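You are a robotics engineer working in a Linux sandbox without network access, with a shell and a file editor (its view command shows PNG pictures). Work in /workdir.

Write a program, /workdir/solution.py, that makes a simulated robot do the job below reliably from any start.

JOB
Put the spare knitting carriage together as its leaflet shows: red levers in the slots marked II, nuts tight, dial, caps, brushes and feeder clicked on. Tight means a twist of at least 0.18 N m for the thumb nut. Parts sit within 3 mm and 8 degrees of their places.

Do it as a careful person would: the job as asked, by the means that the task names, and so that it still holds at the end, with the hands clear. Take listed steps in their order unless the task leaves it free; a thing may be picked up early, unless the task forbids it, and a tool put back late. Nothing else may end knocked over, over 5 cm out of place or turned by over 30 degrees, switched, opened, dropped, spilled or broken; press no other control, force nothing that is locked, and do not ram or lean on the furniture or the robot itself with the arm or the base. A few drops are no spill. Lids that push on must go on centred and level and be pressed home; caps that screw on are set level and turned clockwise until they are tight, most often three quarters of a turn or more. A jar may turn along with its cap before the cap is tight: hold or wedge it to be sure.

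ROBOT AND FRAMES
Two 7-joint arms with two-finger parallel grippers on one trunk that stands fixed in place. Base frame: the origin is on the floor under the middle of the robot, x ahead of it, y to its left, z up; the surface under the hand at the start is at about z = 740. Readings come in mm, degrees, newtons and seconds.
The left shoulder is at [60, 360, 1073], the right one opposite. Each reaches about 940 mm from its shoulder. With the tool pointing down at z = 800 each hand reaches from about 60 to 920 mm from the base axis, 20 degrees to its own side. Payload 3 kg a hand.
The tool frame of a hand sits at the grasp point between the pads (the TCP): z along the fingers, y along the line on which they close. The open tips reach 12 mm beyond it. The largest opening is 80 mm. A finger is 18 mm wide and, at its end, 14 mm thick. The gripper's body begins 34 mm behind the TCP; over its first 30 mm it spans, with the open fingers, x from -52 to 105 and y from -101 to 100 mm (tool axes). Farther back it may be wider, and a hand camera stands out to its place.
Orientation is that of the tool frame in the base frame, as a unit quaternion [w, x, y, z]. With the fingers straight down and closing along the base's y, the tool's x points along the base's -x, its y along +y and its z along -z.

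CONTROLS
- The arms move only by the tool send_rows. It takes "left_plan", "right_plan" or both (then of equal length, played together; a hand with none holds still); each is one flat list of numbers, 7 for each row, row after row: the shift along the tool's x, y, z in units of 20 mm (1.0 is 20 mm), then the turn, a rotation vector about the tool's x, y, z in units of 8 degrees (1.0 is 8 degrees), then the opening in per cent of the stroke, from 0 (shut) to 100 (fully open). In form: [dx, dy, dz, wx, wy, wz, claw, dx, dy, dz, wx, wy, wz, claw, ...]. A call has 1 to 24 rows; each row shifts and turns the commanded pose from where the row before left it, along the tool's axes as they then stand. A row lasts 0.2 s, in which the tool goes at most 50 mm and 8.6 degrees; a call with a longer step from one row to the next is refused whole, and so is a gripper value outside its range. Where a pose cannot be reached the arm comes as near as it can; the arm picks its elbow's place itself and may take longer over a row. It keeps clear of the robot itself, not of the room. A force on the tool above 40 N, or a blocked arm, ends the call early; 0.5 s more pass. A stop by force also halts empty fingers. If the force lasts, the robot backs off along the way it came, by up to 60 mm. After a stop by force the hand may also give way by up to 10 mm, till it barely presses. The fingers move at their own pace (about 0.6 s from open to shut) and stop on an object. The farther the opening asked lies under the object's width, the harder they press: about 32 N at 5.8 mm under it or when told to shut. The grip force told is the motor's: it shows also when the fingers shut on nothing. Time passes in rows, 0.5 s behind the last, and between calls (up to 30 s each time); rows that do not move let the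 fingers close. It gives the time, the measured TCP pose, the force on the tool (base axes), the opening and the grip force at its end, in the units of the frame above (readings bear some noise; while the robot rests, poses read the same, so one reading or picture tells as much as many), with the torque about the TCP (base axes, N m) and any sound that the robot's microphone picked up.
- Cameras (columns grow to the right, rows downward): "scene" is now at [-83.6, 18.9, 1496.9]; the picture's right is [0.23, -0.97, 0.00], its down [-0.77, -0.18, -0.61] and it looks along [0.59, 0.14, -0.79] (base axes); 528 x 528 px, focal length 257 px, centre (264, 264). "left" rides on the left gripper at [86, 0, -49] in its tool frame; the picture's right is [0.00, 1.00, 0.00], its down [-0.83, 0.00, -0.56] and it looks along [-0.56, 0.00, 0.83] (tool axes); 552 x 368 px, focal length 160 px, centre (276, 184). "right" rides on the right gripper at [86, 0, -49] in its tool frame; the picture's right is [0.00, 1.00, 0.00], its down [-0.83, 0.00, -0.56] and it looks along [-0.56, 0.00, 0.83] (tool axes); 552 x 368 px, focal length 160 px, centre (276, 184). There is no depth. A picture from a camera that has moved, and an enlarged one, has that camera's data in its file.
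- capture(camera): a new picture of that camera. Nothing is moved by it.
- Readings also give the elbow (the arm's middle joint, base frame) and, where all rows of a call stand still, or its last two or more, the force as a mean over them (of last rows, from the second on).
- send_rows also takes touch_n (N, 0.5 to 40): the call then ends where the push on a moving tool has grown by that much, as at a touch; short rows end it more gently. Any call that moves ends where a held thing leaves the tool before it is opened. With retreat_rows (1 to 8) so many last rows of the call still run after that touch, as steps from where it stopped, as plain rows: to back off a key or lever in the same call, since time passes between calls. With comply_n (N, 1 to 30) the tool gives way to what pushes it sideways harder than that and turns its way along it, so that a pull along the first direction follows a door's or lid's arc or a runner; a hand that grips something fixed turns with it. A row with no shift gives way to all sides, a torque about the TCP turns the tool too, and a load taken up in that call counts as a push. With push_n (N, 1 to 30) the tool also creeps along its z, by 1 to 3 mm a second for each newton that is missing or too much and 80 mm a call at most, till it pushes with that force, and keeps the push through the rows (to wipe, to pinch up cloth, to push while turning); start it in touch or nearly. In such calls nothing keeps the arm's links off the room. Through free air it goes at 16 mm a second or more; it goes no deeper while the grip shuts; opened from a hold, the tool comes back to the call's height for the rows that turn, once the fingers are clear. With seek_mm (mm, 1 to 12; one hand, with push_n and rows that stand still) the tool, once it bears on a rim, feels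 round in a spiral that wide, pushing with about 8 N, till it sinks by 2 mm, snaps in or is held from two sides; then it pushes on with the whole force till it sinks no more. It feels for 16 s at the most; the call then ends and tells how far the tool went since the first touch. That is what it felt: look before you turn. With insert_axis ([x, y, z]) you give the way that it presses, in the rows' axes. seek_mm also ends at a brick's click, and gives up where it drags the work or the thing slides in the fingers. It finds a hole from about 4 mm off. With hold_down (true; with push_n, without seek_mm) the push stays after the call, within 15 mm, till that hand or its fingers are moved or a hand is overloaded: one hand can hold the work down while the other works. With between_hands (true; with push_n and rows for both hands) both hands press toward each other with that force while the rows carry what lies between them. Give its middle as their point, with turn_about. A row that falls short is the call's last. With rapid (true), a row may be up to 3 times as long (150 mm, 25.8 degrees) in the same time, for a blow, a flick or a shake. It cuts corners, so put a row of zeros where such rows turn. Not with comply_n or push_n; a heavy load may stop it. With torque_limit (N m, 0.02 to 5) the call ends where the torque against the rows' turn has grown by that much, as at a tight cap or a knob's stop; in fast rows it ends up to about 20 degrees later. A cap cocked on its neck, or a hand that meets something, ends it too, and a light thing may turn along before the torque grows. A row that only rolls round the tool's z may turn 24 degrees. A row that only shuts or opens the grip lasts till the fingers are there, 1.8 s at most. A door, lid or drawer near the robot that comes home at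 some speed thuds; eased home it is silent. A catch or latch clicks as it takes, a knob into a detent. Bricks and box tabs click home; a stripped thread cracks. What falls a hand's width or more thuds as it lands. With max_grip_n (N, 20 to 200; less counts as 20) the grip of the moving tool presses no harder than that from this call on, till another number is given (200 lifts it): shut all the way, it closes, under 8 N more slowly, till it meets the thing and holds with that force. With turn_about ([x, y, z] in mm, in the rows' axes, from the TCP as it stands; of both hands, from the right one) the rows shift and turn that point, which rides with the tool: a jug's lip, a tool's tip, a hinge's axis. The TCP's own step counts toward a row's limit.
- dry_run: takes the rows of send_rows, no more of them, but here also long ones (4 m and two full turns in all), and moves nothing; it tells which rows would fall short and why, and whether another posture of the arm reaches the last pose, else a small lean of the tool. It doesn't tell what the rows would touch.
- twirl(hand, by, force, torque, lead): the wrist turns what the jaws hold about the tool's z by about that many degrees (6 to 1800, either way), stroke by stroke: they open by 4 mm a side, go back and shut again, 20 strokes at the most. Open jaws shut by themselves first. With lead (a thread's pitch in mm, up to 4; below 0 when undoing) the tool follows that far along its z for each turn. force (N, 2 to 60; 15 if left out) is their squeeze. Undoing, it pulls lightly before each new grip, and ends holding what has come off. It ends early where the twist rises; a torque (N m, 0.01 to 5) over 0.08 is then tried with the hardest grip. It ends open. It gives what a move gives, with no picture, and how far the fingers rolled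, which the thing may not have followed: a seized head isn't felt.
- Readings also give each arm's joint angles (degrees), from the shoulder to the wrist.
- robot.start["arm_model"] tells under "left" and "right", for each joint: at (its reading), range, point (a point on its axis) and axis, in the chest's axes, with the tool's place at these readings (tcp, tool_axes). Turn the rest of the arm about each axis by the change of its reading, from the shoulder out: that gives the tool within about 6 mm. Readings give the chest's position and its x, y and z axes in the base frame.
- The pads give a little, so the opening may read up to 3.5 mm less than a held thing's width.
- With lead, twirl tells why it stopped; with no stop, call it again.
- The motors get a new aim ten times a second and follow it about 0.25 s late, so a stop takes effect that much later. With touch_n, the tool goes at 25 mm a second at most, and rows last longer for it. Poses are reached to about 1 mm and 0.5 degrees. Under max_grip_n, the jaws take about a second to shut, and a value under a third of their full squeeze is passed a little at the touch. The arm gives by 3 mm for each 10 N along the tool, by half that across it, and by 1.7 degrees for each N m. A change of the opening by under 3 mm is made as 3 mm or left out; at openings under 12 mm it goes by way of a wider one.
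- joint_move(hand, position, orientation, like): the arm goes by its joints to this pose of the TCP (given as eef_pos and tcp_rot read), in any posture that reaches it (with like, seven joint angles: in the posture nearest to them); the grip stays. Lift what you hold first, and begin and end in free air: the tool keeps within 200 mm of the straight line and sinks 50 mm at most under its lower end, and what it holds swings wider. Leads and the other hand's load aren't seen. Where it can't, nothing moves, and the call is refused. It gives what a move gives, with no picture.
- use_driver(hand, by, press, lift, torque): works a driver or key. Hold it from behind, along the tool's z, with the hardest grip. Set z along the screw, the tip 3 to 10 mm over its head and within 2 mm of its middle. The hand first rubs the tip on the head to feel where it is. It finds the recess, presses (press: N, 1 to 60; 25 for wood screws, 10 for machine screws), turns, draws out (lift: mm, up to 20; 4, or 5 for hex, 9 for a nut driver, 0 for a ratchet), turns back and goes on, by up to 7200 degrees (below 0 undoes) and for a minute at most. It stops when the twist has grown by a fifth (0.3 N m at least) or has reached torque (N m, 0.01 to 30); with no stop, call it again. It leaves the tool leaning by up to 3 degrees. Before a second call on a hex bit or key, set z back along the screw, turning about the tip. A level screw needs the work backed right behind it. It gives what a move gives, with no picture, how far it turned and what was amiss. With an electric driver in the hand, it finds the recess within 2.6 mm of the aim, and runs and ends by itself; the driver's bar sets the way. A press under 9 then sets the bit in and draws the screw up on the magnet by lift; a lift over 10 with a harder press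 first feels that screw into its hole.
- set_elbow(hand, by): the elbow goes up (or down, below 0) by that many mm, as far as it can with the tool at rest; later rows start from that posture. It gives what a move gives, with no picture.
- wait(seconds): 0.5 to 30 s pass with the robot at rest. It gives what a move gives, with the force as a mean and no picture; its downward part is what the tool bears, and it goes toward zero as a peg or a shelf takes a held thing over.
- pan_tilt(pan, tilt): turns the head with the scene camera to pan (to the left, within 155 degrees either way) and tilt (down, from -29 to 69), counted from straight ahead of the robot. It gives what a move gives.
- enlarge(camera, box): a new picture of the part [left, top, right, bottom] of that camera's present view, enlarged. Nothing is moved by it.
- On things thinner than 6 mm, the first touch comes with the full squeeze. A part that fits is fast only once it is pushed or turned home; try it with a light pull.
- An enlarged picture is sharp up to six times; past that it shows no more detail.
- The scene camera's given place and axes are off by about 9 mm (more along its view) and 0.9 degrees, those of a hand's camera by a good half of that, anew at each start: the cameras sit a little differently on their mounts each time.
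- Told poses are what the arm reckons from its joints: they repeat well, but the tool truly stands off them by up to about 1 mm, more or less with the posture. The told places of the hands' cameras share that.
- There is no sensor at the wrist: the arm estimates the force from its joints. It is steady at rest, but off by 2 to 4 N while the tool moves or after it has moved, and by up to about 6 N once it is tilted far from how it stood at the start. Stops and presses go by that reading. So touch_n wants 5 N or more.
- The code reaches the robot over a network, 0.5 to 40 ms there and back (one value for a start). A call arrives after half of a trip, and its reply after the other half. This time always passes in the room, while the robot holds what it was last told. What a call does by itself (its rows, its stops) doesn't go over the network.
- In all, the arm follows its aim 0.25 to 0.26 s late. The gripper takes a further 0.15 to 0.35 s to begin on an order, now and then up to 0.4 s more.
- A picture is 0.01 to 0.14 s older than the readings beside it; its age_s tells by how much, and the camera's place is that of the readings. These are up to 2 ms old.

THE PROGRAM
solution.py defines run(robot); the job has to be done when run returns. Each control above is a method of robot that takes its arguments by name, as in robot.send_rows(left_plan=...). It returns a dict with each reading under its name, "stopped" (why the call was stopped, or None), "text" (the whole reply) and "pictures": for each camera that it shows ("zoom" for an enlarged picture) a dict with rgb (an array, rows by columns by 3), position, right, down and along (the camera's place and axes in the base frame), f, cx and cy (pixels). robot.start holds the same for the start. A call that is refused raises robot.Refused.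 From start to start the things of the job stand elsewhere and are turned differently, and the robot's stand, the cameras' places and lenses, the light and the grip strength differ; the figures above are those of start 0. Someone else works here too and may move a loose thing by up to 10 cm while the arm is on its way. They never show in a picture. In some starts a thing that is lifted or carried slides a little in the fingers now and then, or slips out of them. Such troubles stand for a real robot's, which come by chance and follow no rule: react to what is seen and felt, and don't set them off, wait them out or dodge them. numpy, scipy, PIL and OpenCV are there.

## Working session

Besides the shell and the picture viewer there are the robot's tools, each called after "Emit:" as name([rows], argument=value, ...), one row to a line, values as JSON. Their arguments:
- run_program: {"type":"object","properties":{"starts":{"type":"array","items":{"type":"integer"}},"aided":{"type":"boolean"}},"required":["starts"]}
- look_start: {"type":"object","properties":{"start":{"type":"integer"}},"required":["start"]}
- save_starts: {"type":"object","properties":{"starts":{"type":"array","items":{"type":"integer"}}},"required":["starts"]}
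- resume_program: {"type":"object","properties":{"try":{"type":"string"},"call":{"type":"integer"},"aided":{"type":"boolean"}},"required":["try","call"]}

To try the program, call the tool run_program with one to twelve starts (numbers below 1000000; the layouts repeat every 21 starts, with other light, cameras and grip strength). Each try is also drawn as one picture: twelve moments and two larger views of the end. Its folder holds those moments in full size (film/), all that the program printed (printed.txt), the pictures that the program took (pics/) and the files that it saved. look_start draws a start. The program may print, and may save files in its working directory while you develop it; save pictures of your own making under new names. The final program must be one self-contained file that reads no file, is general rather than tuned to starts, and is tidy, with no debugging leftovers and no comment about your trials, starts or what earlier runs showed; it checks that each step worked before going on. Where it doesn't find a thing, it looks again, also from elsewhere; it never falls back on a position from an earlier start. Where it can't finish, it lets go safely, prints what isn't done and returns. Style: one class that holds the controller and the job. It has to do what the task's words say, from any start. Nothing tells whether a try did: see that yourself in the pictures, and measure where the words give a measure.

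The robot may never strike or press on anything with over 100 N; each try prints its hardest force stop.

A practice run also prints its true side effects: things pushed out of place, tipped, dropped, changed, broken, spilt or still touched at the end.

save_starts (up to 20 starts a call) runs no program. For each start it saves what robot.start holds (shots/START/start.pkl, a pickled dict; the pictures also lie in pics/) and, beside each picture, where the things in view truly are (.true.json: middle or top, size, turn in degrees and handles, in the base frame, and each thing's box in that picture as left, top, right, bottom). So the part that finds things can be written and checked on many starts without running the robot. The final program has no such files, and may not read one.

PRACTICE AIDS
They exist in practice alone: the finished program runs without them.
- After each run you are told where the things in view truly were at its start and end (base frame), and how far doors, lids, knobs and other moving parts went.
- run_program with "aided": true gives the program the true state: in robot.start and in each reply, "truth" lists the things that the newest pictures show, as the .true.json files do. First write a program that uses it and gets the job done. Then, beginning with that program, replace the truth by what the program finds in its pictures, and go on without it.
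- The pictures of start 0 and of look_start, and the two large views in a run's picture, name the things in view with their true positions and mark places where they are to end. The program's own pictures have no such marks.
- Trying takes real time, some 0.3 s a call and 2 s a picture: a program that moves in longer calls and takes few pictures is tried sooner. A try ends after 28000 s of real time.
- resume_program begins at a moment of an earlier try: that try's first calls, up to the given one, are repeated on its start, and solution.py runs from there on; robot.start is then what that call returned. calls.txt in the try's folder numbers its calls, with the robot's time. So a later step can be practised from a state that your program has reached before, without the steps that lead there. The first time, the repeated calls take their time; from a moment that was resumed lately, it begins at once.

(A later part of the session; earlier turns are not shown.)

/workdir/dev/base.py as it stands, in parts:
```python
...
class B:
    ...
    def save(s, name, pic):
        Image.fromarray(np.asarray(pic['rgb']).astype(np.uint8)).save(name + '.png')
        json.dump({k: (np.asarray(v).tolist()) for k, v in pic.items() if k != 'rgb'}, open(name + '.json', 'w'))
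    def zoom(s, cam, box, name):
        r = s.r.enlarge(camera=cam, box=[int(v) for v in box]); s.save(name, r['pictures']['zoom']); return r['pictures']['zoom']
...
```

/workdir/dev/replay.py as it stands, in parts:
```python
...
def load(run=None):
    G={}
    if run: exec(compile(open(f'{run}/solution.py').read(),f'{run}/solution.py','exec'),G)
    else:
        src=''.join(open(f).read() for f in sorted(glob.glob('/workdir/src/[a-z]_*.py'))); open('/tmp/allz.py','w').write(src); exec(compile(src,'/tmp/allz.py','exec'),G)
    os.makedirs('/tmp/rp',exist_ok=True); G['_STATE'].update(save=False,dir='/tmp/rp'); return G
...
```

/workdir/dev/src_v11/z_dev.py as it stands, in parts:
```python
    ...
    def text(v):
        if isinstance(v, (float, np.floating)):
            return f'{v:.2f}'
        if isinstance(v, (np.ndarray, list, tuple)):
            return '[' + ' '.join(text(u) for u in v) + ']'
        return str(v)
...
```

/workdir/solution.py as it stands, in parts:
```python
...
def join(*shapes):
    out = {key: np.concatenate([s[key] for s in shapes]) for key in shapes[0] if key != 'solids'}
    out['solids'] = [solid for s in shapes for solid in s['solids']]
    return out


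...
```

Emit:
run_program(starts=[126,129,131,135,139,144])

```text
start 126: the program ran to its end; ended at 1168 s after 722 calls; force stops 0; side effects: none; picture: runs/042_start126/film.png
truly, at the start (base frame, mm): raising cam middle [416.0, 254.0, 747.0], turned -22.0 degrees; stitch cam middle [773.0, -198.0, 747.0], turned -87.0 degrees; stitch cam middle [681.0, -240.0, 747.0], turned 146.0 degrees; loose hold lever middle [385.0, 178.0, 756.0], turned 108.0 degrees; loose slip lever middle [481.0, 133.0, 756.0], turned -137.0 degrees; loose hold lever middle [584.0, -265.0, 756.0], turned -127.0 degrees; loose slip lever middle [345.0, -201.0, 756.0], turned 67.0 degrees; carriage cover middle [640.0, 480.0, 759.0], turned 96.0 degrees; dial ring middle [484.0, -67.0, 744.0], turned -177.0 degrees; loose carriage handle middle [836.0, 477.0, 766.0], turned 4.0 degrees; counter tripper middle [653.0, -128.0, 749.0], turned -28.0 degrees; sinker plate middle [366.0, 454.0, 749.0], turned 149.0 degrees; numbered dial middle [840.0, -311.0, 748.0], turned 138.0 degrees; handle cap middle [393.0, -94.0, 748.0], turned 140.0 degrees; handle cap middle [461.0, -233.0, 748.0], turned -3.0 degrees; thumb nut middle [393.0, 86.0, 750.0], turned 41.0 degrees
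truly, at the end (base frame, mm): stitch cam middle [633.0, 185.0, 769.0], turned -90.0 degrees; stitch cam middle [633.0, 113.0, 769.0], turned -90.0 degrees; loose slip lever middle [699.0, 62.0, 778.0], turned -90.0 degrees; loose hold lever middle [630.0, 62.0, 778.0], turned -90.0 degrees; carriage cover middle [664.0, 150.0, 781.0], turned -90.0 degrees; dial ring middle [639.0, 150.0, 790.0], turned -100.0 degrees; loose carriage handle middle [675.0, 150.0, 812.0], turned -90.0 degrees; counter tripper middle [717.0, 151.0, 795.0], turned -90.0 degrees; sinker plate middle [556.0, 150.0, 769.0], turned -90.0 degrees; numbered dial middle [639.0, 150.0, 803.0], turned 107.0 degrees; handle cap middle [675.0, 82.0, 802.0], turned 173.0 degrees; handle cap middle [675.0, 218.0, 802.0], turned 46.0 degrees; thumb nut middle [568.0, 193.0, 774.0], turned 67.0 degrees; brush wheel middle [545.0, 231.0, 774.0], turned 166.0 degrees; thumb nut middle [568.0, 107.0, 774.0], turned 27.0 degrees; brush wheel middle [545.0, 69.0, 774.0], turned -177.0 degrees
The carriage is put together.

start 129: the program ran to its end; ended at 1231 s after 747 calls; force stops 0; side effects: none; picture: runs/042_start129/film.png
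truly, at the start (base frame, mm): raising cam middle [493.0, -220.0, 747.0], turned -73.0 degrees; stitch cam middle [750.0, -140.0, 747.0], turned 158.0 degrees; stitch cam middle [394.0, -111.0, 747.0], turned 170.0 degrees; loose hold lever middle [609.0, -100.0, 756.0], turned -120.0 degrees; loose slip lever middle [405.0, 61.0, 756.0], turned 99.0 degrees; loose hold lever middle [821.0, -165.0, 756.0], turned -58.0 degrees; loose slip lever middle [403.0, -239.0, 756.0], turned -91.0 degrees; carriage cover middle [675.0, 540.0, 759.0], turned 85.0 degrees; dial ring middle [536.0, -73.0, 744.0], turned 113.0 degrees; loose carriage handle middle [854.0, 479.0, 766.0], turned -8.0 degrees; counter tripper middle [718.0, -227.0, 749.0], turned 99.0 degrees; sinker plate middle [404.0, 445.0, 757.0], turned -58.0 degrees; numbered dial middle [906.0, -192.0, 748.0], turned 80.0 degrees; handle cap middle [708.0, -285.0, 748.0], turned -71.0 degrees; handle cap middle [550.0, -283.0, 748.0], turned 107.0 degrees; thumb nut middle [485.0, 23.0, 750.0], turned -23.0 degrees
truly, at the end (base frame, mm): raising cam middle [693.0, 150.0, 769.0], turned -90.0 degrees; stitch cam middle [633.0, 113.0, 769.0], turned -90.0 degrees; loose hold lever middle [629.0, 237.0, 778.0], turned 90.0 degrees; loose hold lever middle [630.0, 62.0, 778.0], turned -90.0 degrees; loose slip lever middle [699.0, 62.0, 778.0], turned -90.0 degrees; carriage cover middle [663.0, 150.0, 781.0], turned -90.0 degrees; dial ring middle [639.0, 150.0, 790.0], turned -172.0 degrees; loose carriage handle middle [674.0, 149.0, 812.0], turned -90.0 degrees; counter tripper middle [715.0, 150.0, 795.0], turned -90.0 degrees; sinker plate middle [555.0, 150.0, 769.0], turned -91.0 degrees;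 numbered dial middle [639.0, 150.0, 803.0], turned -7.0 degrees; handle cap middle [675.0, 82.0, 802.0], turned -52.0 degrees; handle cap middle [675.0, 218.0, 802.0], turned 91.0 degrees; thumb nut middle [568.0, 107.0, 774.0], turned 4.0 degrees; brush wheel middle [545.0, 231.0, 774.0], turned -44.0 degrees; thumb nut middle [568.0, 193.0, 774.0], turned 115.0 degrees
The carriage is put together.

start 131: the program ran to its end; ended at 1139 s after 693 calls; force stops 0; side effects: none; picture: runs/042_start131/film.png
truly, at the start (base frame, mm): raising cam middle [575.0, -184.0, 747.0], turned 102.0 degrees; stitch cam middle [665.0, -207.0, 747.0], turned 13.0 degrees; stitch cam middle [725.0, -29.0, 747.0], turned -179.0 degrees; loose hold lever middle [483.0, -27.0, 756.0], turned -143.0 degrees; loose slip lever middle [627.0, -309.0, 756.0], turned 76.0 degrees; loose hold lever middle [842.0, -152.0, 756.0], turned -162.0 degrees; loose slip lever middle [626.0, -124.0, 756.0], turned 104.0 degrees; carriage cover middle [564.0, 545.0, 759.0], turned -105.0 degrees; dial ring middle [332.0, 45.0, 744.0], turned -71.0 degrees; loose carriage handle middle [748.0, 481.0, 766.0], turned -104.0 degrees; counter tripper middle [475.0, 123.0, 749.0], turned -122.0 degrees; sinker plate middle [345.0, 272.0, 747.0], turned 40.0 degrees; numbered dial middle [490.0, -99.0, 748.0], turned -157.0 degrees; handle cap middle [694.0, -90.0, 748.0], turned -174.0 degrees; handle cap middle [581.0, -275.0, 748.0], turned -136.0 degrees; thumb nut middle [754.0, 73.0, 750.0], turned 61.0 degrees
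truly, at the end (base frame, mm): raising cam middle [692.0, 149.0, 769.0], turned -90.0 degrees; stitch cam middle [632.0, 185.0, 769.0], turned -90.0 degrees; stitch cam middle [633.0, 113.0, 769.0], turned -90.0 degrees; loose hold lever middle [629.0, 238.0, 778.0], turned 90.0 degrees; loose slip lever middle [699.0, 62.0, 778.0], turned -90.0 degrees; loose hold lever middle [629.0, 62.0, 778.0], turned -90.0 degrees; loose slip lever middle [698.0, 237.0, 778.0], turned 90.0 degrees; carriage cover middle [662.0, 150.0, 781.0], turned -90.0 degrees; dial ring middle [638.0, 150.0, 790.0], turned 2.0 degrees; loose carriage handle middle [674.0, 150.0, 812.0], turned -90.0 degrees; counter tripper middle [714.0, 151.0, 795.0], turned -90.0 degrees; sinker plate middle [555.0, 150.0, 769.0], turned -90.0 degrees; numbered dial middle [639.0, 149.0, 803.0], turned -82.0 degrees; handle cap middle [675.0, 217.0, 802.0], turned -149.0 degrees; handle cap middle [675.0, 81.0, 802.0], turned -119.0 degrees; thumb nut middle [568.0, 106.0, 774.0], turned 3.0 degrees
The carriage is put together.

start 135: the program ran to its end; ended at 1125 s after 679 calls; force stops 0; side effects: none; picture: runs/042_start135/film.png
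truly, at the start (base frame, mm): raising cam middle [625.0, 6.0, 747.0], turned 17.0 degrees; stitch cam middle [762.0, -64.0, 747.0], turned -3.0 degrees; stitch cam middle [467.0, -1.0, 747.0], turned 36.0 degrees; loose hold lever middle [469.0, 247.0, 756.0], turned 30.0 degrees; loose slip lever middle [860.0, -58.0, 756.0], turned -85.0 degrees; loose hold lever middle [334.0, 40.0, 756.0], turned -57.0 degrees; loose slip lever middle [620.0, -66.0, 756.0], turned 137.0 degrees; carriage cover middle [665.0, 611.0, 759.0], turned 78.0 degrees; dial ring middle [519.0, -178.0, 744.0], turned -178.0 degrees; loose carriage handle middle [889.0, 590.0, 766.0], turned -116.0 degrees; counter tripper middle [438.0, -122.0, 749.0], turned 151.0 degrees; sinker plate middle [347.0, 428.0, 747.0], turned 166.0 degrees; numbered dial middle [334.0, -49.0, 748.0], turned -60.0 degrees; handle cap middle [483.0, 117.0, 748.0], turned 122.0 degrees; handle cap middle [501.0, 54.0, 748.0], turned -10.0 degrees; thumb nut middle [753.0, 327.0, 750.0], turned 80.0 degrees
truly, at the end (base frame, mm): raising cam middle [693.0, 251.0, 769.0], turned -90.0 degrees; stitch cam middle [633.0, 214.0, 769.0], turned -91.0 degrees; stitch cam middle [633.0, 286.0, 769.0], turned -90.0 degrees; loose hold lever middle [630.0, 338.0, 778.0], turned 90.0 degrees; loose slip lever middle [699.0, 162.0, 778.0], turned -91.0 degrees; loose slip lever middle [699.0, 339.0, 778.0], turned 90.0 degrees; carriage cover middle [664.0, 250.0, 781.0], turned -90.0 degrees; dial ring middle [639.0, 251.0, 790.0], turned -101.0 degrees; loose carriage handle middle [676.0, 251.0, 812.0], turned -90.0 degrees; counter tripper middle [717.0, 250.0, 795.0], turned -90.0 degrees; sinker plate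 middle [556.0, 250.0, 769.0], turned -90.0 degrees; numbered dial middle [639.0, 250.0, 803.0], turned 26.0 degrees; handle cap middle [675.0, 318.0, 802.0], turned 137.0 degrees; handle cap middle [675.0, 182.0, 802.0], turned 8.0 degrees; thumb nut middle [568.0, 293.0, 774.0], turned 13.0 degrees; brush wheel middle [545.0, 169.0, 774.0], turned 156.0 degrees
The carriage is put together.

start 139: the program ran to its end; ended at 1170 s after 710 calls; force stops 0; side effects: none; picture: runs/042_start139/film.png
truly, at the start (base frame, mm): raising cam middle [767.0, 6.0, 747.0], turned -105.0 degrees; stitch cam middle [749.0, -68.0, 747.0], turned -167.0 degrees; stitch cam middle [531.0, 57.0, 747.0], turned -62.0 degrees; loose hold lever middle [687.0, 42.0, 756.0], turned -144.0 degrees; loose slip lever middle [646.0, -139.0, 756.0], turned -156.0 degrees; loose hold lever middle [825.0, -13.0, 756.0], turned -40.0 degrees; loose slip lever middle [362.0, 108.0, 756.0], turned 51.0 degrees; carriage cover middle [716.0, 633.0, 759.0], turned 105.0 degrees; dial ring middle [830.0, -194.0, 744.0], turned -101.0 degrees; loose carriage handle middle [873.0, 592.0, 766.0], turned 91.0 degrees; counter tripper middle [417.0, -70.0, 749.0], turned -173.0 degrees; sinker plate middle [427.0, 359.0, 747.0], turned -100.0 degrees; numbered dial middle [859.0, -118.0, 748.0], turned 102.0 degrees; handle cap middle [657.0, 120.0, 748.0], turned 60.0 degrees; handle cap middle [683.0, -197.0, 748.0], turned -112.0 degrees; thumb nut middle [717.0, -119.0, 750.0], turned -167.0 degrees
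truly, at the end (base frame, mm): raising cam middle [692.0, 299.0, 769.0], turned -90.0 degrees; stitch cam middle [632.0, 263.0, 769.0], turned -90.0 degrees; stitch cam middle [632.0, 336.0, 769.0], turned -90.0 degrees; loose hold lever middle [629.0, 387.0, 778.0], turned 90.0 degrees; loose slip lever middle [698.0, 211.0, 778.0], turned -90.0 degrees; loose hold lever middle [629.0, 212.0, 778.0], turned -90.0 degrees; carriage cover middle [662.0, 300.0, 781.0], turned -91.0 degrees; dial ring middle [638.0, 299.0, 790.0], turned -43.0 degrees; loose carriage handle middle [674.0, 299.0, 812.0], turned 90.0 degrees; counter tripper middle [715.0, 299.0, 795.0], turned -91.0 degrees; sinker plate middle [555.0, 300.0, 769.0], turned -90.0 degrees; numbered dial middle [638.0, 300.0, 803.0], turned 162.0 degrees; handle cap middle [675.0, 368.0, 802.0], turned 76.0 degrees; handle cap middle [674.0, 232.0, 802.0], turned 24.0 degrees; thumb nut middle [568.0, 343.0, 774.0], turned 171.0 degrees; brush wheel middle [544.0, 219.0, 774.0], turned 44.0 degrees
The carriage is put together.

start 144: the program ran to its end; ended at 1217 s after 769 calls; force stops 0; side effects: none; picture: runs/042_start144/film.png
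truly, at the start (base frame, mm): raising cam middle [589.0, -99.0, 747.0], turned 135.0 degrees; stitch cam middle [870.0, -116.0, 747.0], turned -63.0 degrees; stitch cam middle [844.0, -190.0, 747.0], turned 97.0 degrees; loose hold lever middle [455.0, 180.0, 756.0], turned 91.0 degrees; loose slip lever middle [502.0, 220.0, 756.0], turned -117.0 degrees; loose hold lever middle [365.0, -210.0, 756.0], turned -66.0 degrees; loose slip lever middle [520.0, -252.0, 756.0], turned 9.0 degrees; carriage cover middle [679.0, 468.0, 759.0], turned -89.0 degrees; dial ring middle [487.0, -155.0, 744.0], turned -131.0 degrees; loose carriage handle middle [889.0, 500.0, 766.0], turned -159.0 degrees; counter tripper middle [490.0, -338.0, 749.0], turned -71.0 degrees; sinker plate middle [413.0, 360.0, 747.0], turned -122.0 degrees; numbered dial middle [595.0, -269.0, 748.0], turned 110.0 degrees; handle cap middle [441.0, 50.0, 748.0], turned 175.0 degrees; thumb nut middle [758.0, 109.0, 750.0], turned -107.0 degrees; brush wheel middle [663.0, -89.0, 749.0], turned -110.0 degrees
truly, at the end (base frame, mm): raising cam middle [692.0, 150.0, 769.0], turned -90.0 degrees; stitch cam middle [632.0, 114.0, 769.0], turned -90.0 degrees; stitch cam middle [632.0, 186.0, 769.0], turned -90.0 degrees; loose hold lever middle [629.0, 62.0, 778.0], turned -90.0 degrees; loose slip lever middle [698.0, 62.0, 778.0], turned -90.0 degrees; loose hold lever middle [629.0, 237.0, 778.0], turned 90.0 degrees; loose slip lever middle [698.0, 237.0, 778.0], turned 90.0 degrees; carriage cover middle [662.0, 150.0, 781.0], turned -90.0 degrees; dial ring middle [638.0, 150.0, 790.0], turned -56.0 degrees; loose carriage handle middle [674.0, 150.0, 812.0], turned 90.0 degrees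; counter tripper middle [714.0, 151.0, 795.0], turned -90.0 degrees; sinker plate middle [555.0, 150.0, 769.0], turned -90.0 degrees; numbered dial middle [638.0, 150.0, 803.0], turned 66.0 degrees; handle cap middle [674.0, 82.0, 802.0], turned -170.0 degrees; thumb nut middle [567.0, 193.0, 774.0], turned -163.0 degrees; brush wheel middle [544.0, 231.0, 774.0], turned -94.0 degrees
The carriage is put together.
```

```bash
cd /workdir
cmp solution.py dev/final_1.py && echo same
ls runs/041_start20/pics | tail -6; cut -d' ' -f4- runs/04[12]_start*/calls.txt | sort | uniq -c | sort -rn | head; cat runs/04[12]_start*/printed.txt | sort | uniq -c
python3 - <<'EOF'
import glob,os
from PIL import Image, ImageDraw
ds=sorted(glob.glob('/workdir/runs/04[12]_start*'))
W,H=414,276
M=Image.new('RGB',(W*4,H*3))
for k,d in enumerate(ds):
    ps=sorted(glob.glob(d+'/pics/*.png'))
    print(os.path.basename(d),len(ps),os.path.basename(ps[-1]),Image.open(ps[-1]).size)
    im=Image.open(ps[-1]).convert('RGB').resize((W,H))
    ImageDraw.Draw(im).text((4,4),os.path.basename(d),fill=(255,255,0))
    M.paste(im,(k%4*W,k//4*H))
M.save('/tmp/last12.png')
EOF
sed -n 1916,2012p solution.py
```

```text
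same
660_zoom.json
660_zoom.png
661_zoom.json
661_zoom.png
669_zoom.json
669_zoom.png
   5910 send_rows
   1739 enlarge
    950 dry_run
      5 joint_move
     12 The carriage is put together.
041_start127 158 759_zoom.png (552, 368)
041_start130 151 819_zoom.png (552, 368)
041_start133 147 769_zoom.png (552, 368)
041_start137 158 787_zoom.png (552, 368)
041_start141 145 782_zoom.png (552, 368)
041_start20 132 669_zoom.png (552, 368)
042_start126 159 775_zoom.png (552, 368)
042_start129 144 798_zoom.png (552, 368)
042_start131 149 744_zoom.png (552, 368)
042_start135 146 730_zoom.png (552, 368)
042_start139 145 762_zoom.png (552, 368)
042_start144 141 820_zoom.png (552, 368)
        thing, hand = plan['thing'], plan['hand']
        others = self.settings_down(dict(plan, hold=inv(thing['held'])), self.surroundings(thing))
        goals = itertools.chain([plan['goal']] * plan['fetching'], (way['goal'] for way in itertools.islice(others, 2)))
        sag = KINDS[thing['kind']]['sag']
        for tried, goal in enumerate(itertools.chain(goals, [plan['start']])):
            seat = goal @ inv(thing['held'])
            if thing['kind'] != 'handle':       # a hand that leans sideways has tipped the thing a little
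                lean = np.degrees(np.arcsin(seat[2, 1])) * unit(np.cross(seat[:3, 1], (0, 0, 1)))
                seat = nudged(seat, (0, 0, 0, *-lean / 2))
            with contextlib.suppress(Trouble):
                self.travel(hand, lifted(seat, sag + 12))
                self.move(hand, [lifted(seat, sag + 4), lifted(seat, -0.8)], 2, touch_n=7)
                if self.tcp(hand)[2, 3] < seat[2, 3] + (20 if tried else 9):
                    self.let_go(plan['opening'])
                    thing.update({'pose': goal, 'in the way': False, 'astray': tilt_of(plan['start']) > 25})
                    return
            self.shunned.append((hand, seat))
            self.rise(hand, 25)
        self.move(hand, [at_height(self.aim[hand], self.table + 12)], 4, touch_n=7)
        self.let_go(plan['opening'])
        thing['astray'] = True

    def check_carriage(self, hand, goal, load):
        """Looks where the carriage stands round a goal, corrects what is known of it, and gives the goal anew."""
        shape = join(moved(BASE, inv(goal) @ self.base),
                     *[moved(KINDS[thing['kind']]['shape'], inv(goal) @ thing['pose']) for thing in self.fitted])
        around = apply(goal, ring(circle(45 + KINDS[load['kind']]['size'] / 3, sides=8), 0))
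        view = self.photograph(hand, around, 0, [load])
        T, share = self.pinpoint(view, shape, goal, (1.5, 1.5, 0.5, 0.05, 0.05, 0.3), (2.2, 1.4, 0.9, 0.7), 1200)
        if share < 0.5:
            return goal
        change = flat(*T[:2, 3], 0, yaw_of(T) - yaw_of(goal)) @ pose((*-goal[:2, 3], 0))
        self.base = change @ self.base
        for thing in self.fitted:
            thing['pose'] = change @ thing['pose']
        return change @ goal

    def check_pin(self, hand, goal, pin, load):
        """Takes a close look at the pin that a part is to go over, and gives the goal anew."""
        view = self.photograph(hand, apply(goal, pin['a']), 8, [load])
        T, share = self.pinpoint(view, pin, goal, (1, 1, 0.05, 0.05, 0.05, 0.05), (1.4, 0.9, 0.6, 0.5), 100)
        return between(goal, T, 0.8) if share > 0.6 else goal

    def engage(self, plan, step, seek):
        """Lowers the held thing into its guides, feeling round for them by seek mm if need be. True if it went in."""
        thing, hand, entry = plan['thing'], plan['hand'], step['entry']
        self.travel(hand, lifted(plan['goal'] @ inv(thing['held']), entry + 12 + KINDS[thing['kind']]['sag']))
        self.check_hold(hand, thing)
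        thing['pose'] = self.tcp(hand) @ thing['held']
        plan['goal'] = self.check_carriage(hand, plan['goal'], thing)
        goal = self.check_pin(hand, plan['goal'], step['pin'], thing) if step['pin'] else plan['goal']
        seat = goal @ inv(thing['held'])
        if self.fits(hand, seat, plan['width'] + RELEASE - 2, self.surroundings(thing), -1) == np.inf:
            raise Trouble(f"the {thing['kind']} sits badly in the fingers")

        def went_in():
            x, y, z = (self.tcp(hand) - seat)[:3, 3]
            return np.hypot(x, y) < (5.5 if step['pin'] else 3.5) and z < (3.5 if step['how'] == 'click' else 1.8)

        if not self.move(hand, [lifted(seat, entry + 18), lifted(seat, entry + 4)], 5, touch_n=12):
            # The joints lag a little behind their aim; the last stretch allows for that.
            lag = 0.6 * (self.tcp(hand) - seat)[:2, 3] + 0.4 * unit((seat[:3, 3] - shoulder(hand))[:2])
            self.move(hand, [pose((*-lag, z)) @ seat for z in (entry + 1.5, -1.5)], 2, touch_n=9)
        if seek and not went_in() and self.tcp(hand)[2, 3] < seat[2, 3] + entry + 3:
            self.send(hand, self.still(hand, 10), push_n=10, seek_mm=seek)
        if went_in():
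            if step['how'] != 'click':
                return True
            for force in (24, 32):
                if 'snap' not in self.heard:
                    self.move(hand, [at_height(self.aim[hand], seat[2, 3] - 14)], 1.5, touch_n=force)
        if step['how'] == 'click' and 'snap' in self.heard:
            return True
        self.move(hand, [lifted(self.aim[hand], entry + 8)], 4)
        return False

    def push_sinker_back(self, hand):
        """Takes the held sinker plate to the rear of its play, where its flange is clear of the nuts."""
        self.move(hand, [pose(apply(self.base, (2.5, 0, 0.5)) - self.base[:3, 3]) @ self.tcp(hand)], 1)

    def insert(self, plan, step):
        """Fits the held thing, lets go of it and looks at how it sits."""
        thing, hand, self.heard = plan['thing'], plan['hand'], ''
        with self.trying(hand, plan['goal'] @ plan['hold']):
            if not any(self.engage(plan, step, seek) for seek in (0, 3, 5)):
                raise Trouble(f"the {thing['kind']} did not go into its place")
        if thing['kind'] == 'sinker plate':
            self.push_sinker_back(hand)
        self.let_go(plan['width'] + RELEASE)
        goal, shape = plan['goal'], KINDS[thing['kind']]['shape']
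        view = self.photograph(hand, cloud_of(dict(thing, pose=goal)), 8, self.fitted)
        T, share = self.refine([view], shape, goal, (2, 2, 0.05, 0.05, 0.05, 2), (2.5, 1.5, 1, 0.7))
        seen = share > 0.5 and misplacement(thing['kind'], T, goal) < 0.6
        thing.update(pose=between(goal, T, 0.7 * seen), step=step, doubtful=not seen and step['how'] != 'click')
        self.loose = without(self.loose, thing)
        self.fitted.append(thing)
```

View /tmp/last12.png

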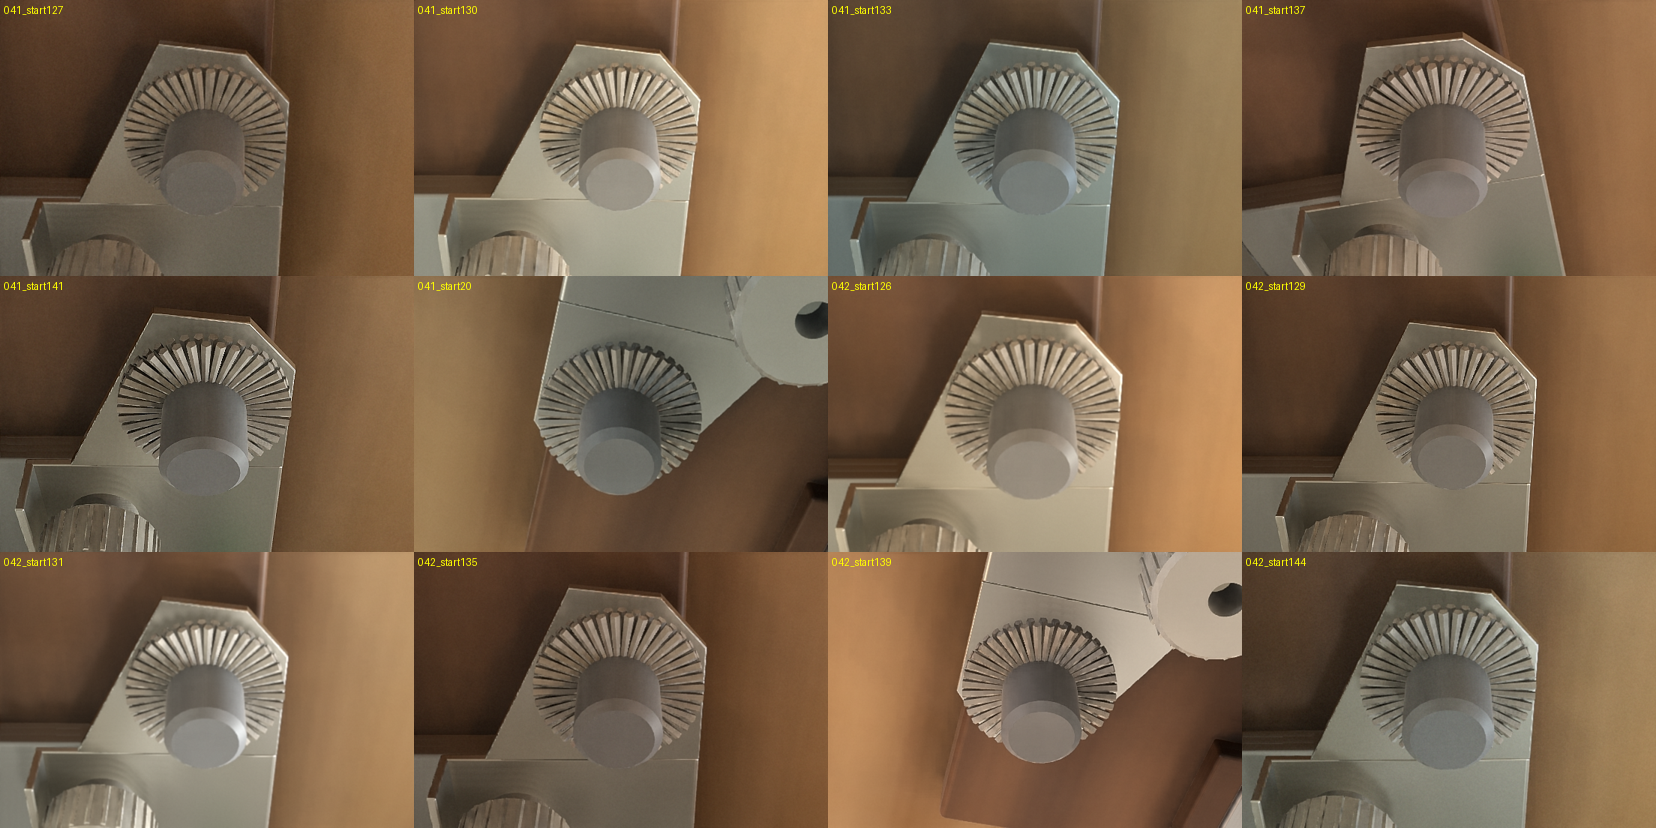

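```bash
cd /workdir && sed -n '/^def leaflet_steps/,/^SLOTS/p' solution.py; cat runs/041_start20/pics/669_zoom.json | head -c 700; echo
python3 - <<'EOF'
import glob,os,json
import numpy as np
from PIL import Image, ImageDraw
ds=sorted(glob.glob('/workdir/runs/04[12]_start*'))
W,H=276,184
M=Image.new('RGB',(W*6,H*6))
for k,d in enumerate(ds):
    ps=sorted(glob.glob(d+'/pics/*zoom.png'))
    for j,off in enumerate((-13,-7,-4)):
        im=Image.open(ps[off]).convert('RGB').resize((W,H))
        ImageDraw.Draw(im).text((4,4),os.path.basename(d)+' '+os.path.basename(ps[off])[:3],fill=(255,255,0))
        M.paste(im,((k%2*3+j)*W,k//2*H))
M.save('/tmp/feed12.png')
EOF
```

```text
def leaflet_steps(slot):
    """The leaflet's steps, given the x of the slots marked II.

    Each has a part and its place on the base or on an earlier part, the height above that place at which the part
    first meets its guides, and the pin that it goes over, if one shows. A nut's place is the top of its thread.
    """
    def step(name, on, x, y, z, yaw, entry, how='lay', pin=None):
        return dict(kind=name, on=on, place=flat(x, y, z, yaw), entry=entry, how=how, pin=pin)

    def pin_top(radius, top, chamfer):
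        return without_edges(turned_part(radius, top - 8, top, chamfer), lambda a, b: a[2] + b[2] < 2 * top - 15)

    post, stud = pin_top(4, 9, 1), pin_top(3, 6.5, 1)
    return [step('stitch cam', 'base', -6, 36, 0, 0, 4), step('stitch cam', 'base', -6, -36, 0, 0, 4),
            step('raising cam', 'base', 54, 0, 0, 180, 4),
            step('hold lever', 'base', slot, 88, 0, 0, 4), step('hold lever', 'base', slot, -88, 0, 180, 4),
            step('slip lever', 'base', 60, 88, 0, 0, 4), step('slip lever', 'base', 60, -88, 0, 180, 4),
            step('cover', 'base', 0, 0, 0, 0, 21),
            step('tripper', 'cover', 69, 0, 24, 0, 4), step('ring', 'base', 0, 0, 24, 0, 18),
            step('dial', 'base', 0, 0, 32, 0, 10, 'click'),
            step('handle', 'base', 36, 0, 24, 0, 18),
            *[step('cap', 'base', 36, y, 32, 0, 10, 'click', post) for y in (68, -68)],
            step('sinker plate', 'base', -71, 0, 0, 0, 15),
            *[step('nut', 'base', -71, y, 8, 0, 7, 'screw', stud) for y in (-43, 43)],
            step('feeder', 'sinker plate', -26, 0, 2, 0, 10, 'click', turned_part(4, 0, 9, 1.2)),
            *[step('brush', 'sinker plate', -24, y, 2, 0, 10, 'click', turned_part(3, 0, 9, 1.2)) for y in (81, -81)]]


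SLOTS = (-9, 6)     # x of the two slots for a hold lever
{"position": [522.5, 253.5, 886.0], "right": [0.9691, 0.2467, 0.002], "down": [0.2043, -0.8071, 0.5539], "along": [0.1383, -0.5364, -0.8326], "f": 957.6, "cx": 306.0, "cy": 187.0, "age_s": 0.109}
```

View /tmp/feed12.png

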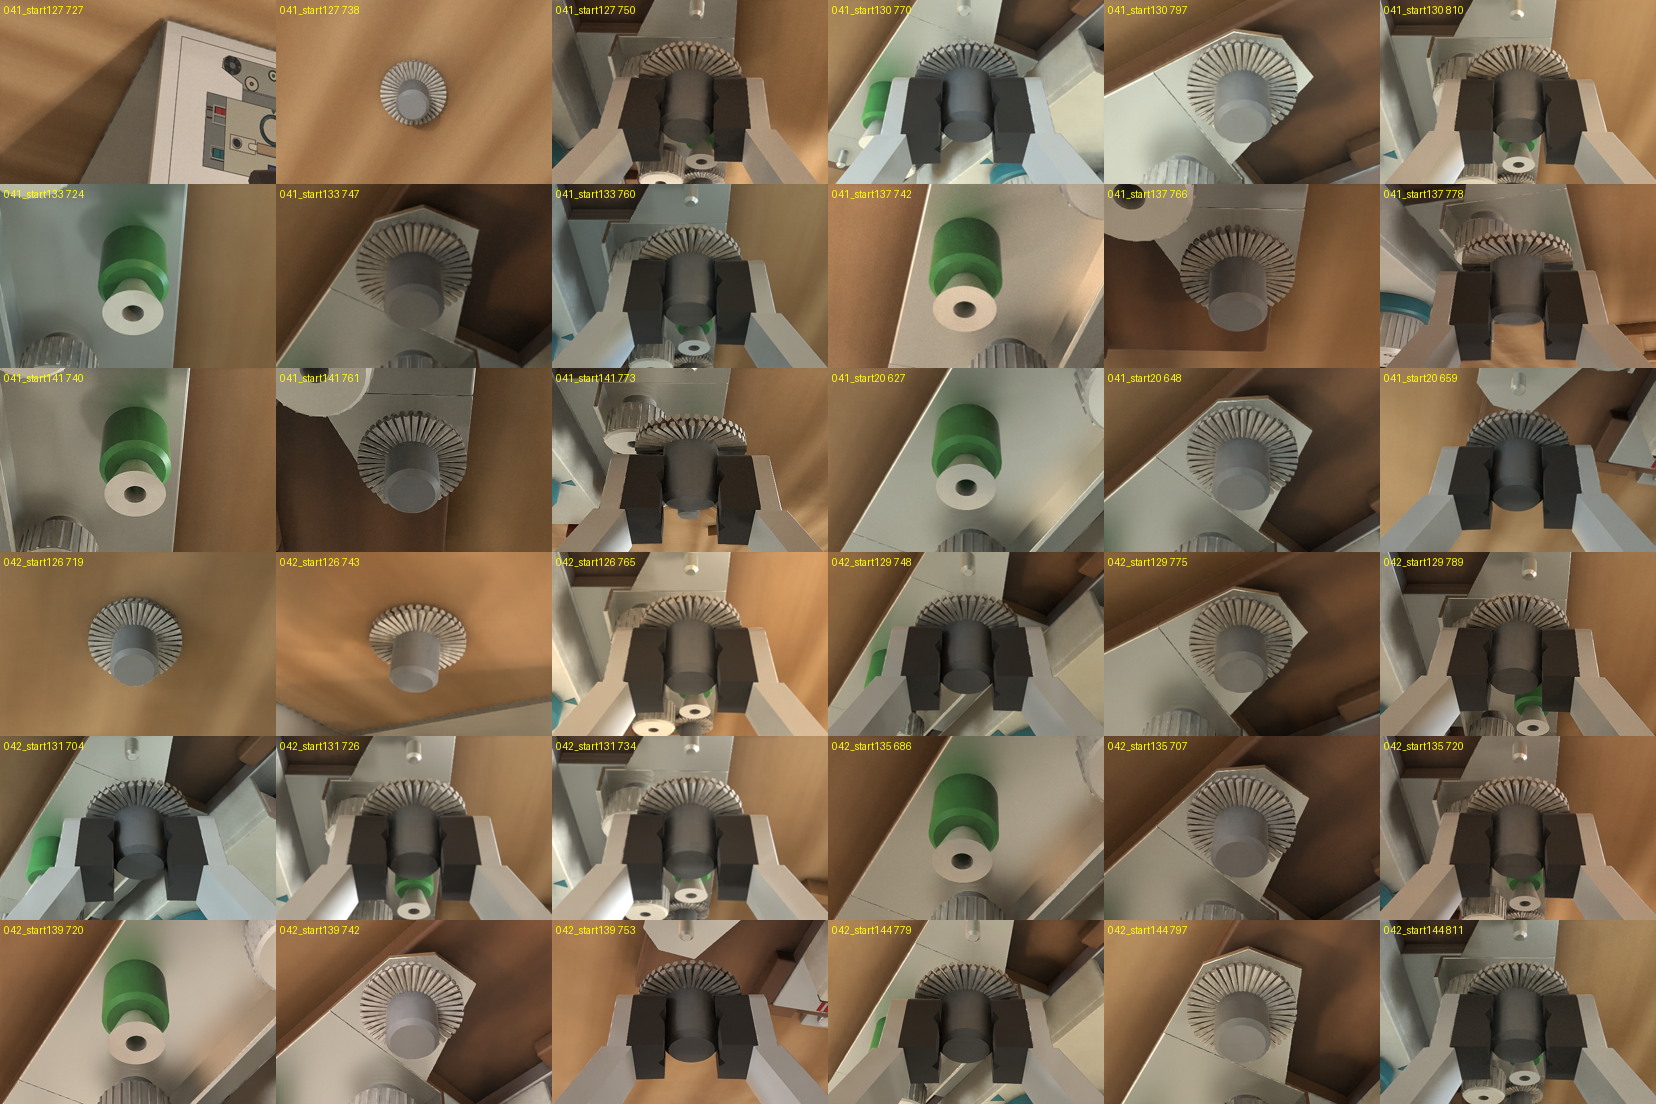

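```bash
cd /workdir && python3 - <<'EOF'
import glob,os,json
import numpy as np
from PIL import Image, ImageDraw
ds=sorted(glob.glob('/workdir/runs/04[12]_start*'))
ev=[]
for d in ds:
    ps=sorted(glob.glob(d+'/pics/*zoom.png'))
    J=[json.load(open(p[:-3]+'json')) for p in ps]
    wide=[k for k,j in enumerate(J) if k>17 and j['f']<235 and j['position'][2]>945]
    print(os.path.basename(d),[(os.path.basename(ps[k])[:3],round(J[k]['f']),round(J[k]['position'][2])) for k in wide])
    ev+=[(d,ps,k) for k in wide]
W,H=230,153
n=len(ev); print(n)
M=Image.new('RGB',(W*8,H*((n+1)//2)))
for i,(d,ps,k) in enumerate(ev):
    for j,off in enumerate((-2,-1,0,1)):
        im=Image.open(ps[k+off]).convert('RGB').resize((W,H))
        ImageDraw.Draw(im).text((4,4),os.path.basename(d)[4:]+' '+os.path.basename(ps[k+off])[:3],fill=(255,255,0))
        M.paste(im,((i%2*4+j)*W,i//2*H))
M.save('/tmp/search12.png')
EOF
```

```text
041_start127 []
041_start130 []
041_start133 [('437', 226, 969)]
041_start137 [('453', 225, 968)]
041_start141 []
041_start20 []
042_start126 [('434', 232, 969)]
042_start129 []
042_start131 []
042_start135 []
042_start139 []
042_start144 []
3
```

View /tmp/search12.png

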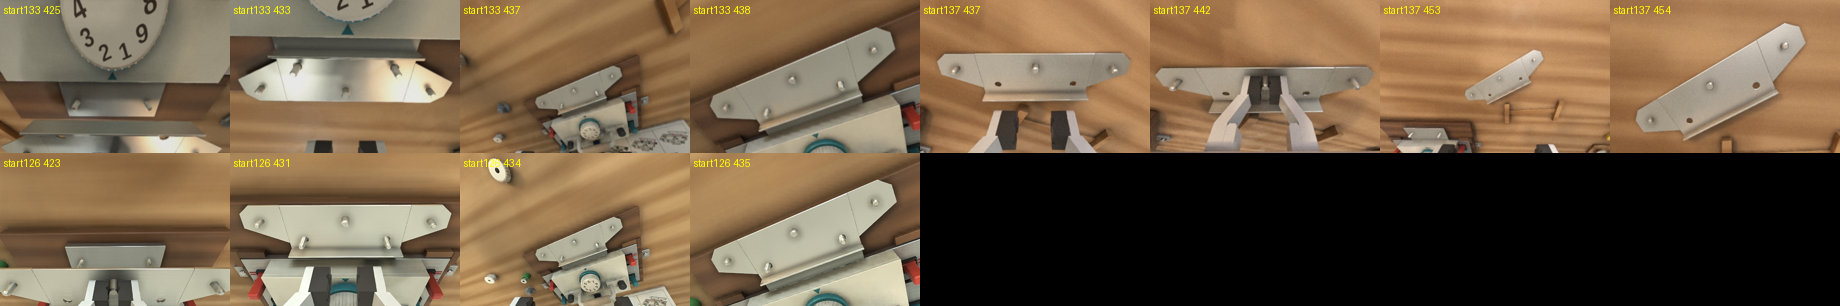

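```bash
cd /workdir && python3 - <<'EOF'
import glob,os,json
import numpy as np
from PIL import Image, ImageDraw
ds=sorted(glob.glob('/workdir/runs/04[12]_start*'))
ev=[]
for d in ds:
    ps=sorted(glob.glob(d+'/pics/*zoom.png'))
    J=[json.load(open(p[:-3]+'json')) for p in ps]
    at=[abs(j['position'][2]-969)<2.6 and abs(j['along'][2]+0.83)<0.02 for j in J]
    first=[k for k in range(18,len(J)-2) if at[k] and at[k+1] and at[k+2] and not at[k-1]]
    print(os.path.basename(d),[(os.path.basename(ps[k])[:3],round(J[k]['f'])) for k in first])
    ev+=[(d,ps,k) for k in first]
W,H=230,153
n=len(ev); print(n)
M=Image.new('RGB',(W*8,H*((n+1)//2)))
for i,(d,ps,k) in enumerate(ev):
    for j,off in enumerate((-2,-1,0,1)):
        im=Image.open(ps[k+off]).convert('RGB').resize((W,H))
        ImageDraw.Draw(im).text((4,4),os.path.basename(d)[4:]+' '+os.path.basename(ps[k+off])[:3],fill=(255,255,0))
        M.paste(im,((i%2*4+j)*W,i//2*H))
M.save('/tmp/search12.png')
EOF
```

```text
041_start127 [('250', 245), ('723', 272)]
041_start130 [('336', 378)]
041_start133 [('437', 226)]
041_start137 [('071', 267), ('453', 225)]
041_start141 [('242', 240)]
041_start20 []
042_start126 [('110', 265), ('205', 263), ('434', 232)]
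042_start129 []
042_start131 [('242', 248)]
042_start135 [('426', 272)]
042_start139 [('064', 277)]
042_start144 []
13
```

View /tmp/search12.png

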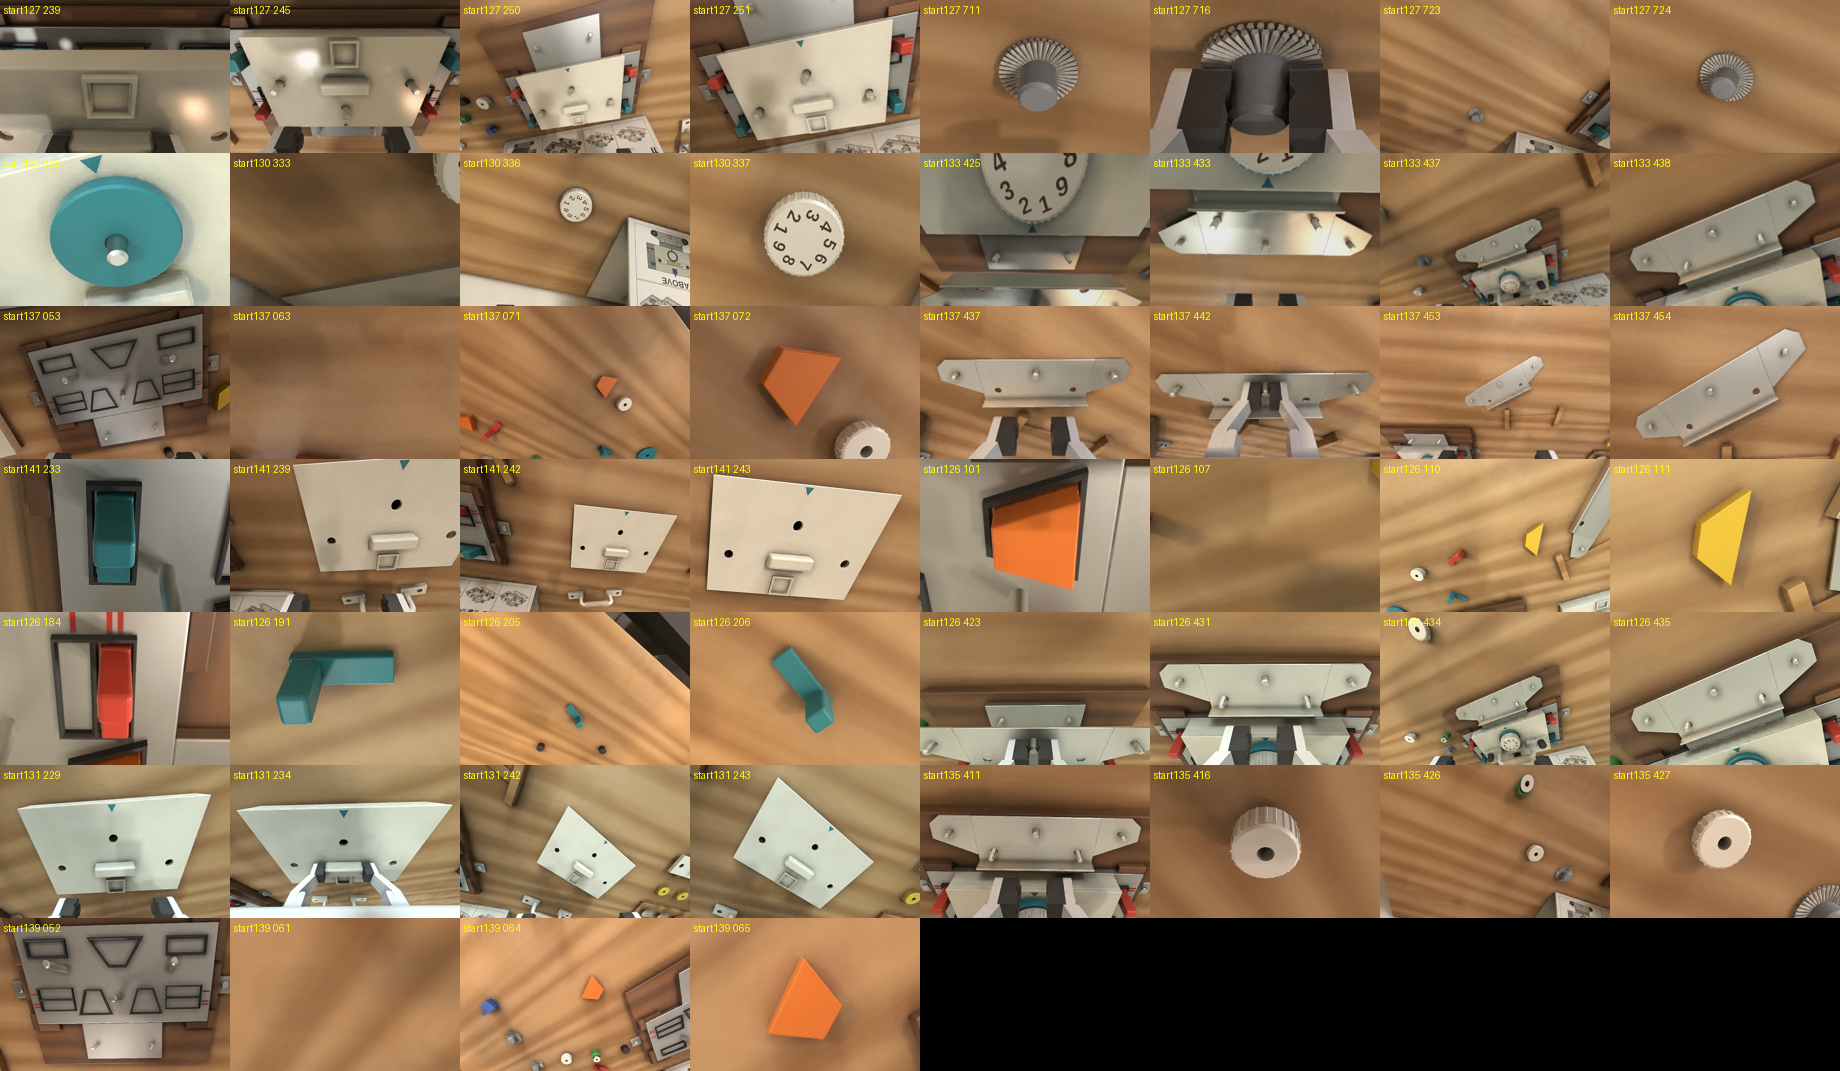

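```bash
cd /workdir && python3 - <<'EOF'
import glob,os
for d,pic in (('042_start126','191'),('042_start135','416'),('041_start127','711')):
    ps=sorted(glob.glob(f'runs/{d}/pics/*zoom.png'))
    k=[os.path.basename(p)[:3] for p in ps].index(pic)
    L=open(f'runs/{d}/calls.txt').read().splitlines()
    idx=[i for i,l in enumerate(L) if l.endswith('enlarge')]
    print(d,len(ps),len(idx)); print('  '+'\n  '.join(L[idx[k]:idx[k]+15]))
EOF
cmp solution.py dev/final_1.py && cmp solution.py runs/042_start144/solution.py && echo "solution.py is the tested file"
```

```text
042_start126 156 156
  164 268.7 s enlarge
  165 270.3 s send_rows
  166 272.3 s send_rows
  167 273.4 s send_rows
  168 274.8 s send_rows
  169 276.1 s send_rows
  170 276.2 s dry_run
  171 281.6 s send_rows
  172 286.3 s send_rows
  173 287.2 s send_rows
  174 287.3 s dry_run
  175 291.8 s send_rows
  176 291.8 s enlarge
  177 292.7 s enlarge
  178 294.0 s enlarge
042_start135 143 143
  375 596.8 s enlarge
  376 598.2 s send_rows
  377 600.5 s send_rows
  378 601.6 s send_rows
  379 603.2 s send_rows
  380 604.7 s send_rows
  381 606.1 s send_rows
  382 607.4 s send_rows
  383 607.6 s dry_run
  384 610.1 s send_rows
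  385 610.2 s enlarge
  386 611.2 s enlarge
  387 613.0 s enlarge
  388 614.6 s enlarge
  389 616.1 s enlarge
041_start127 155 155
  660 1119.4 s enlarge
  661 1121.0 s send_rows
  662 1123.3 s send_rows
  663 1124.4 s send_rows
  664 1125.9 s send_rows
  665 1125.9 s enlarge
  666 1126.5 s dry_run
  667 1129.1 s send_rows
  668 1130.4 s send_rows
  669 1131.5 s send_rows
  670 1131.7 s dry_run
  671 1133.4 s send_rows
  672 1133.4 s enlarge
  673 1134.2 s enlarge
  674 1136.1 s enlarge
solution.py is the tested file
```

```bash
cd /workdir && python3 - <<'EOF'
import glob,os
for d,pic in (('042_start131','234'),('041_start137','442')):
    ps=sorted(glob.glob(f'runs/{d}/pics/*zoom.png'))
    k=[os.path.basename(p)[:3] for p in ps].index(pic)
    L=open(f'runs/{d}/calls.txt').read().splitlines()
    idx=[i for i,l in enumerate(L) if l.endswith('enlarge')]
    print(d); print('  '+'\n  '.join(L[idx[k]:idx[k+1]+1]))
EOF
```

```text
042_start131
  204 327.0 s enlarge
  205 327.4 s dry_run
  206 328.5 s send_rows
  207 329.8 s send_rows
  208 330.9 s send_rows
  209 331.0 s dry_run
  210 333.1 s send_rows
  211 333.2 s enlarge
041_start137
  401 675.7 s enlarge
  402 676.3 s dry_run
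  403 677.4 s send_rows
  404 678.7 s send_rows
  405 679.8 s send_rows
  406 680.1 s dry_run
  407 683.0 s send_rows
  408 685.7 s joint_move
  409 685.9 s dry_run
  410 689.4 s send_rows
  411 689.4 s enlarge
```

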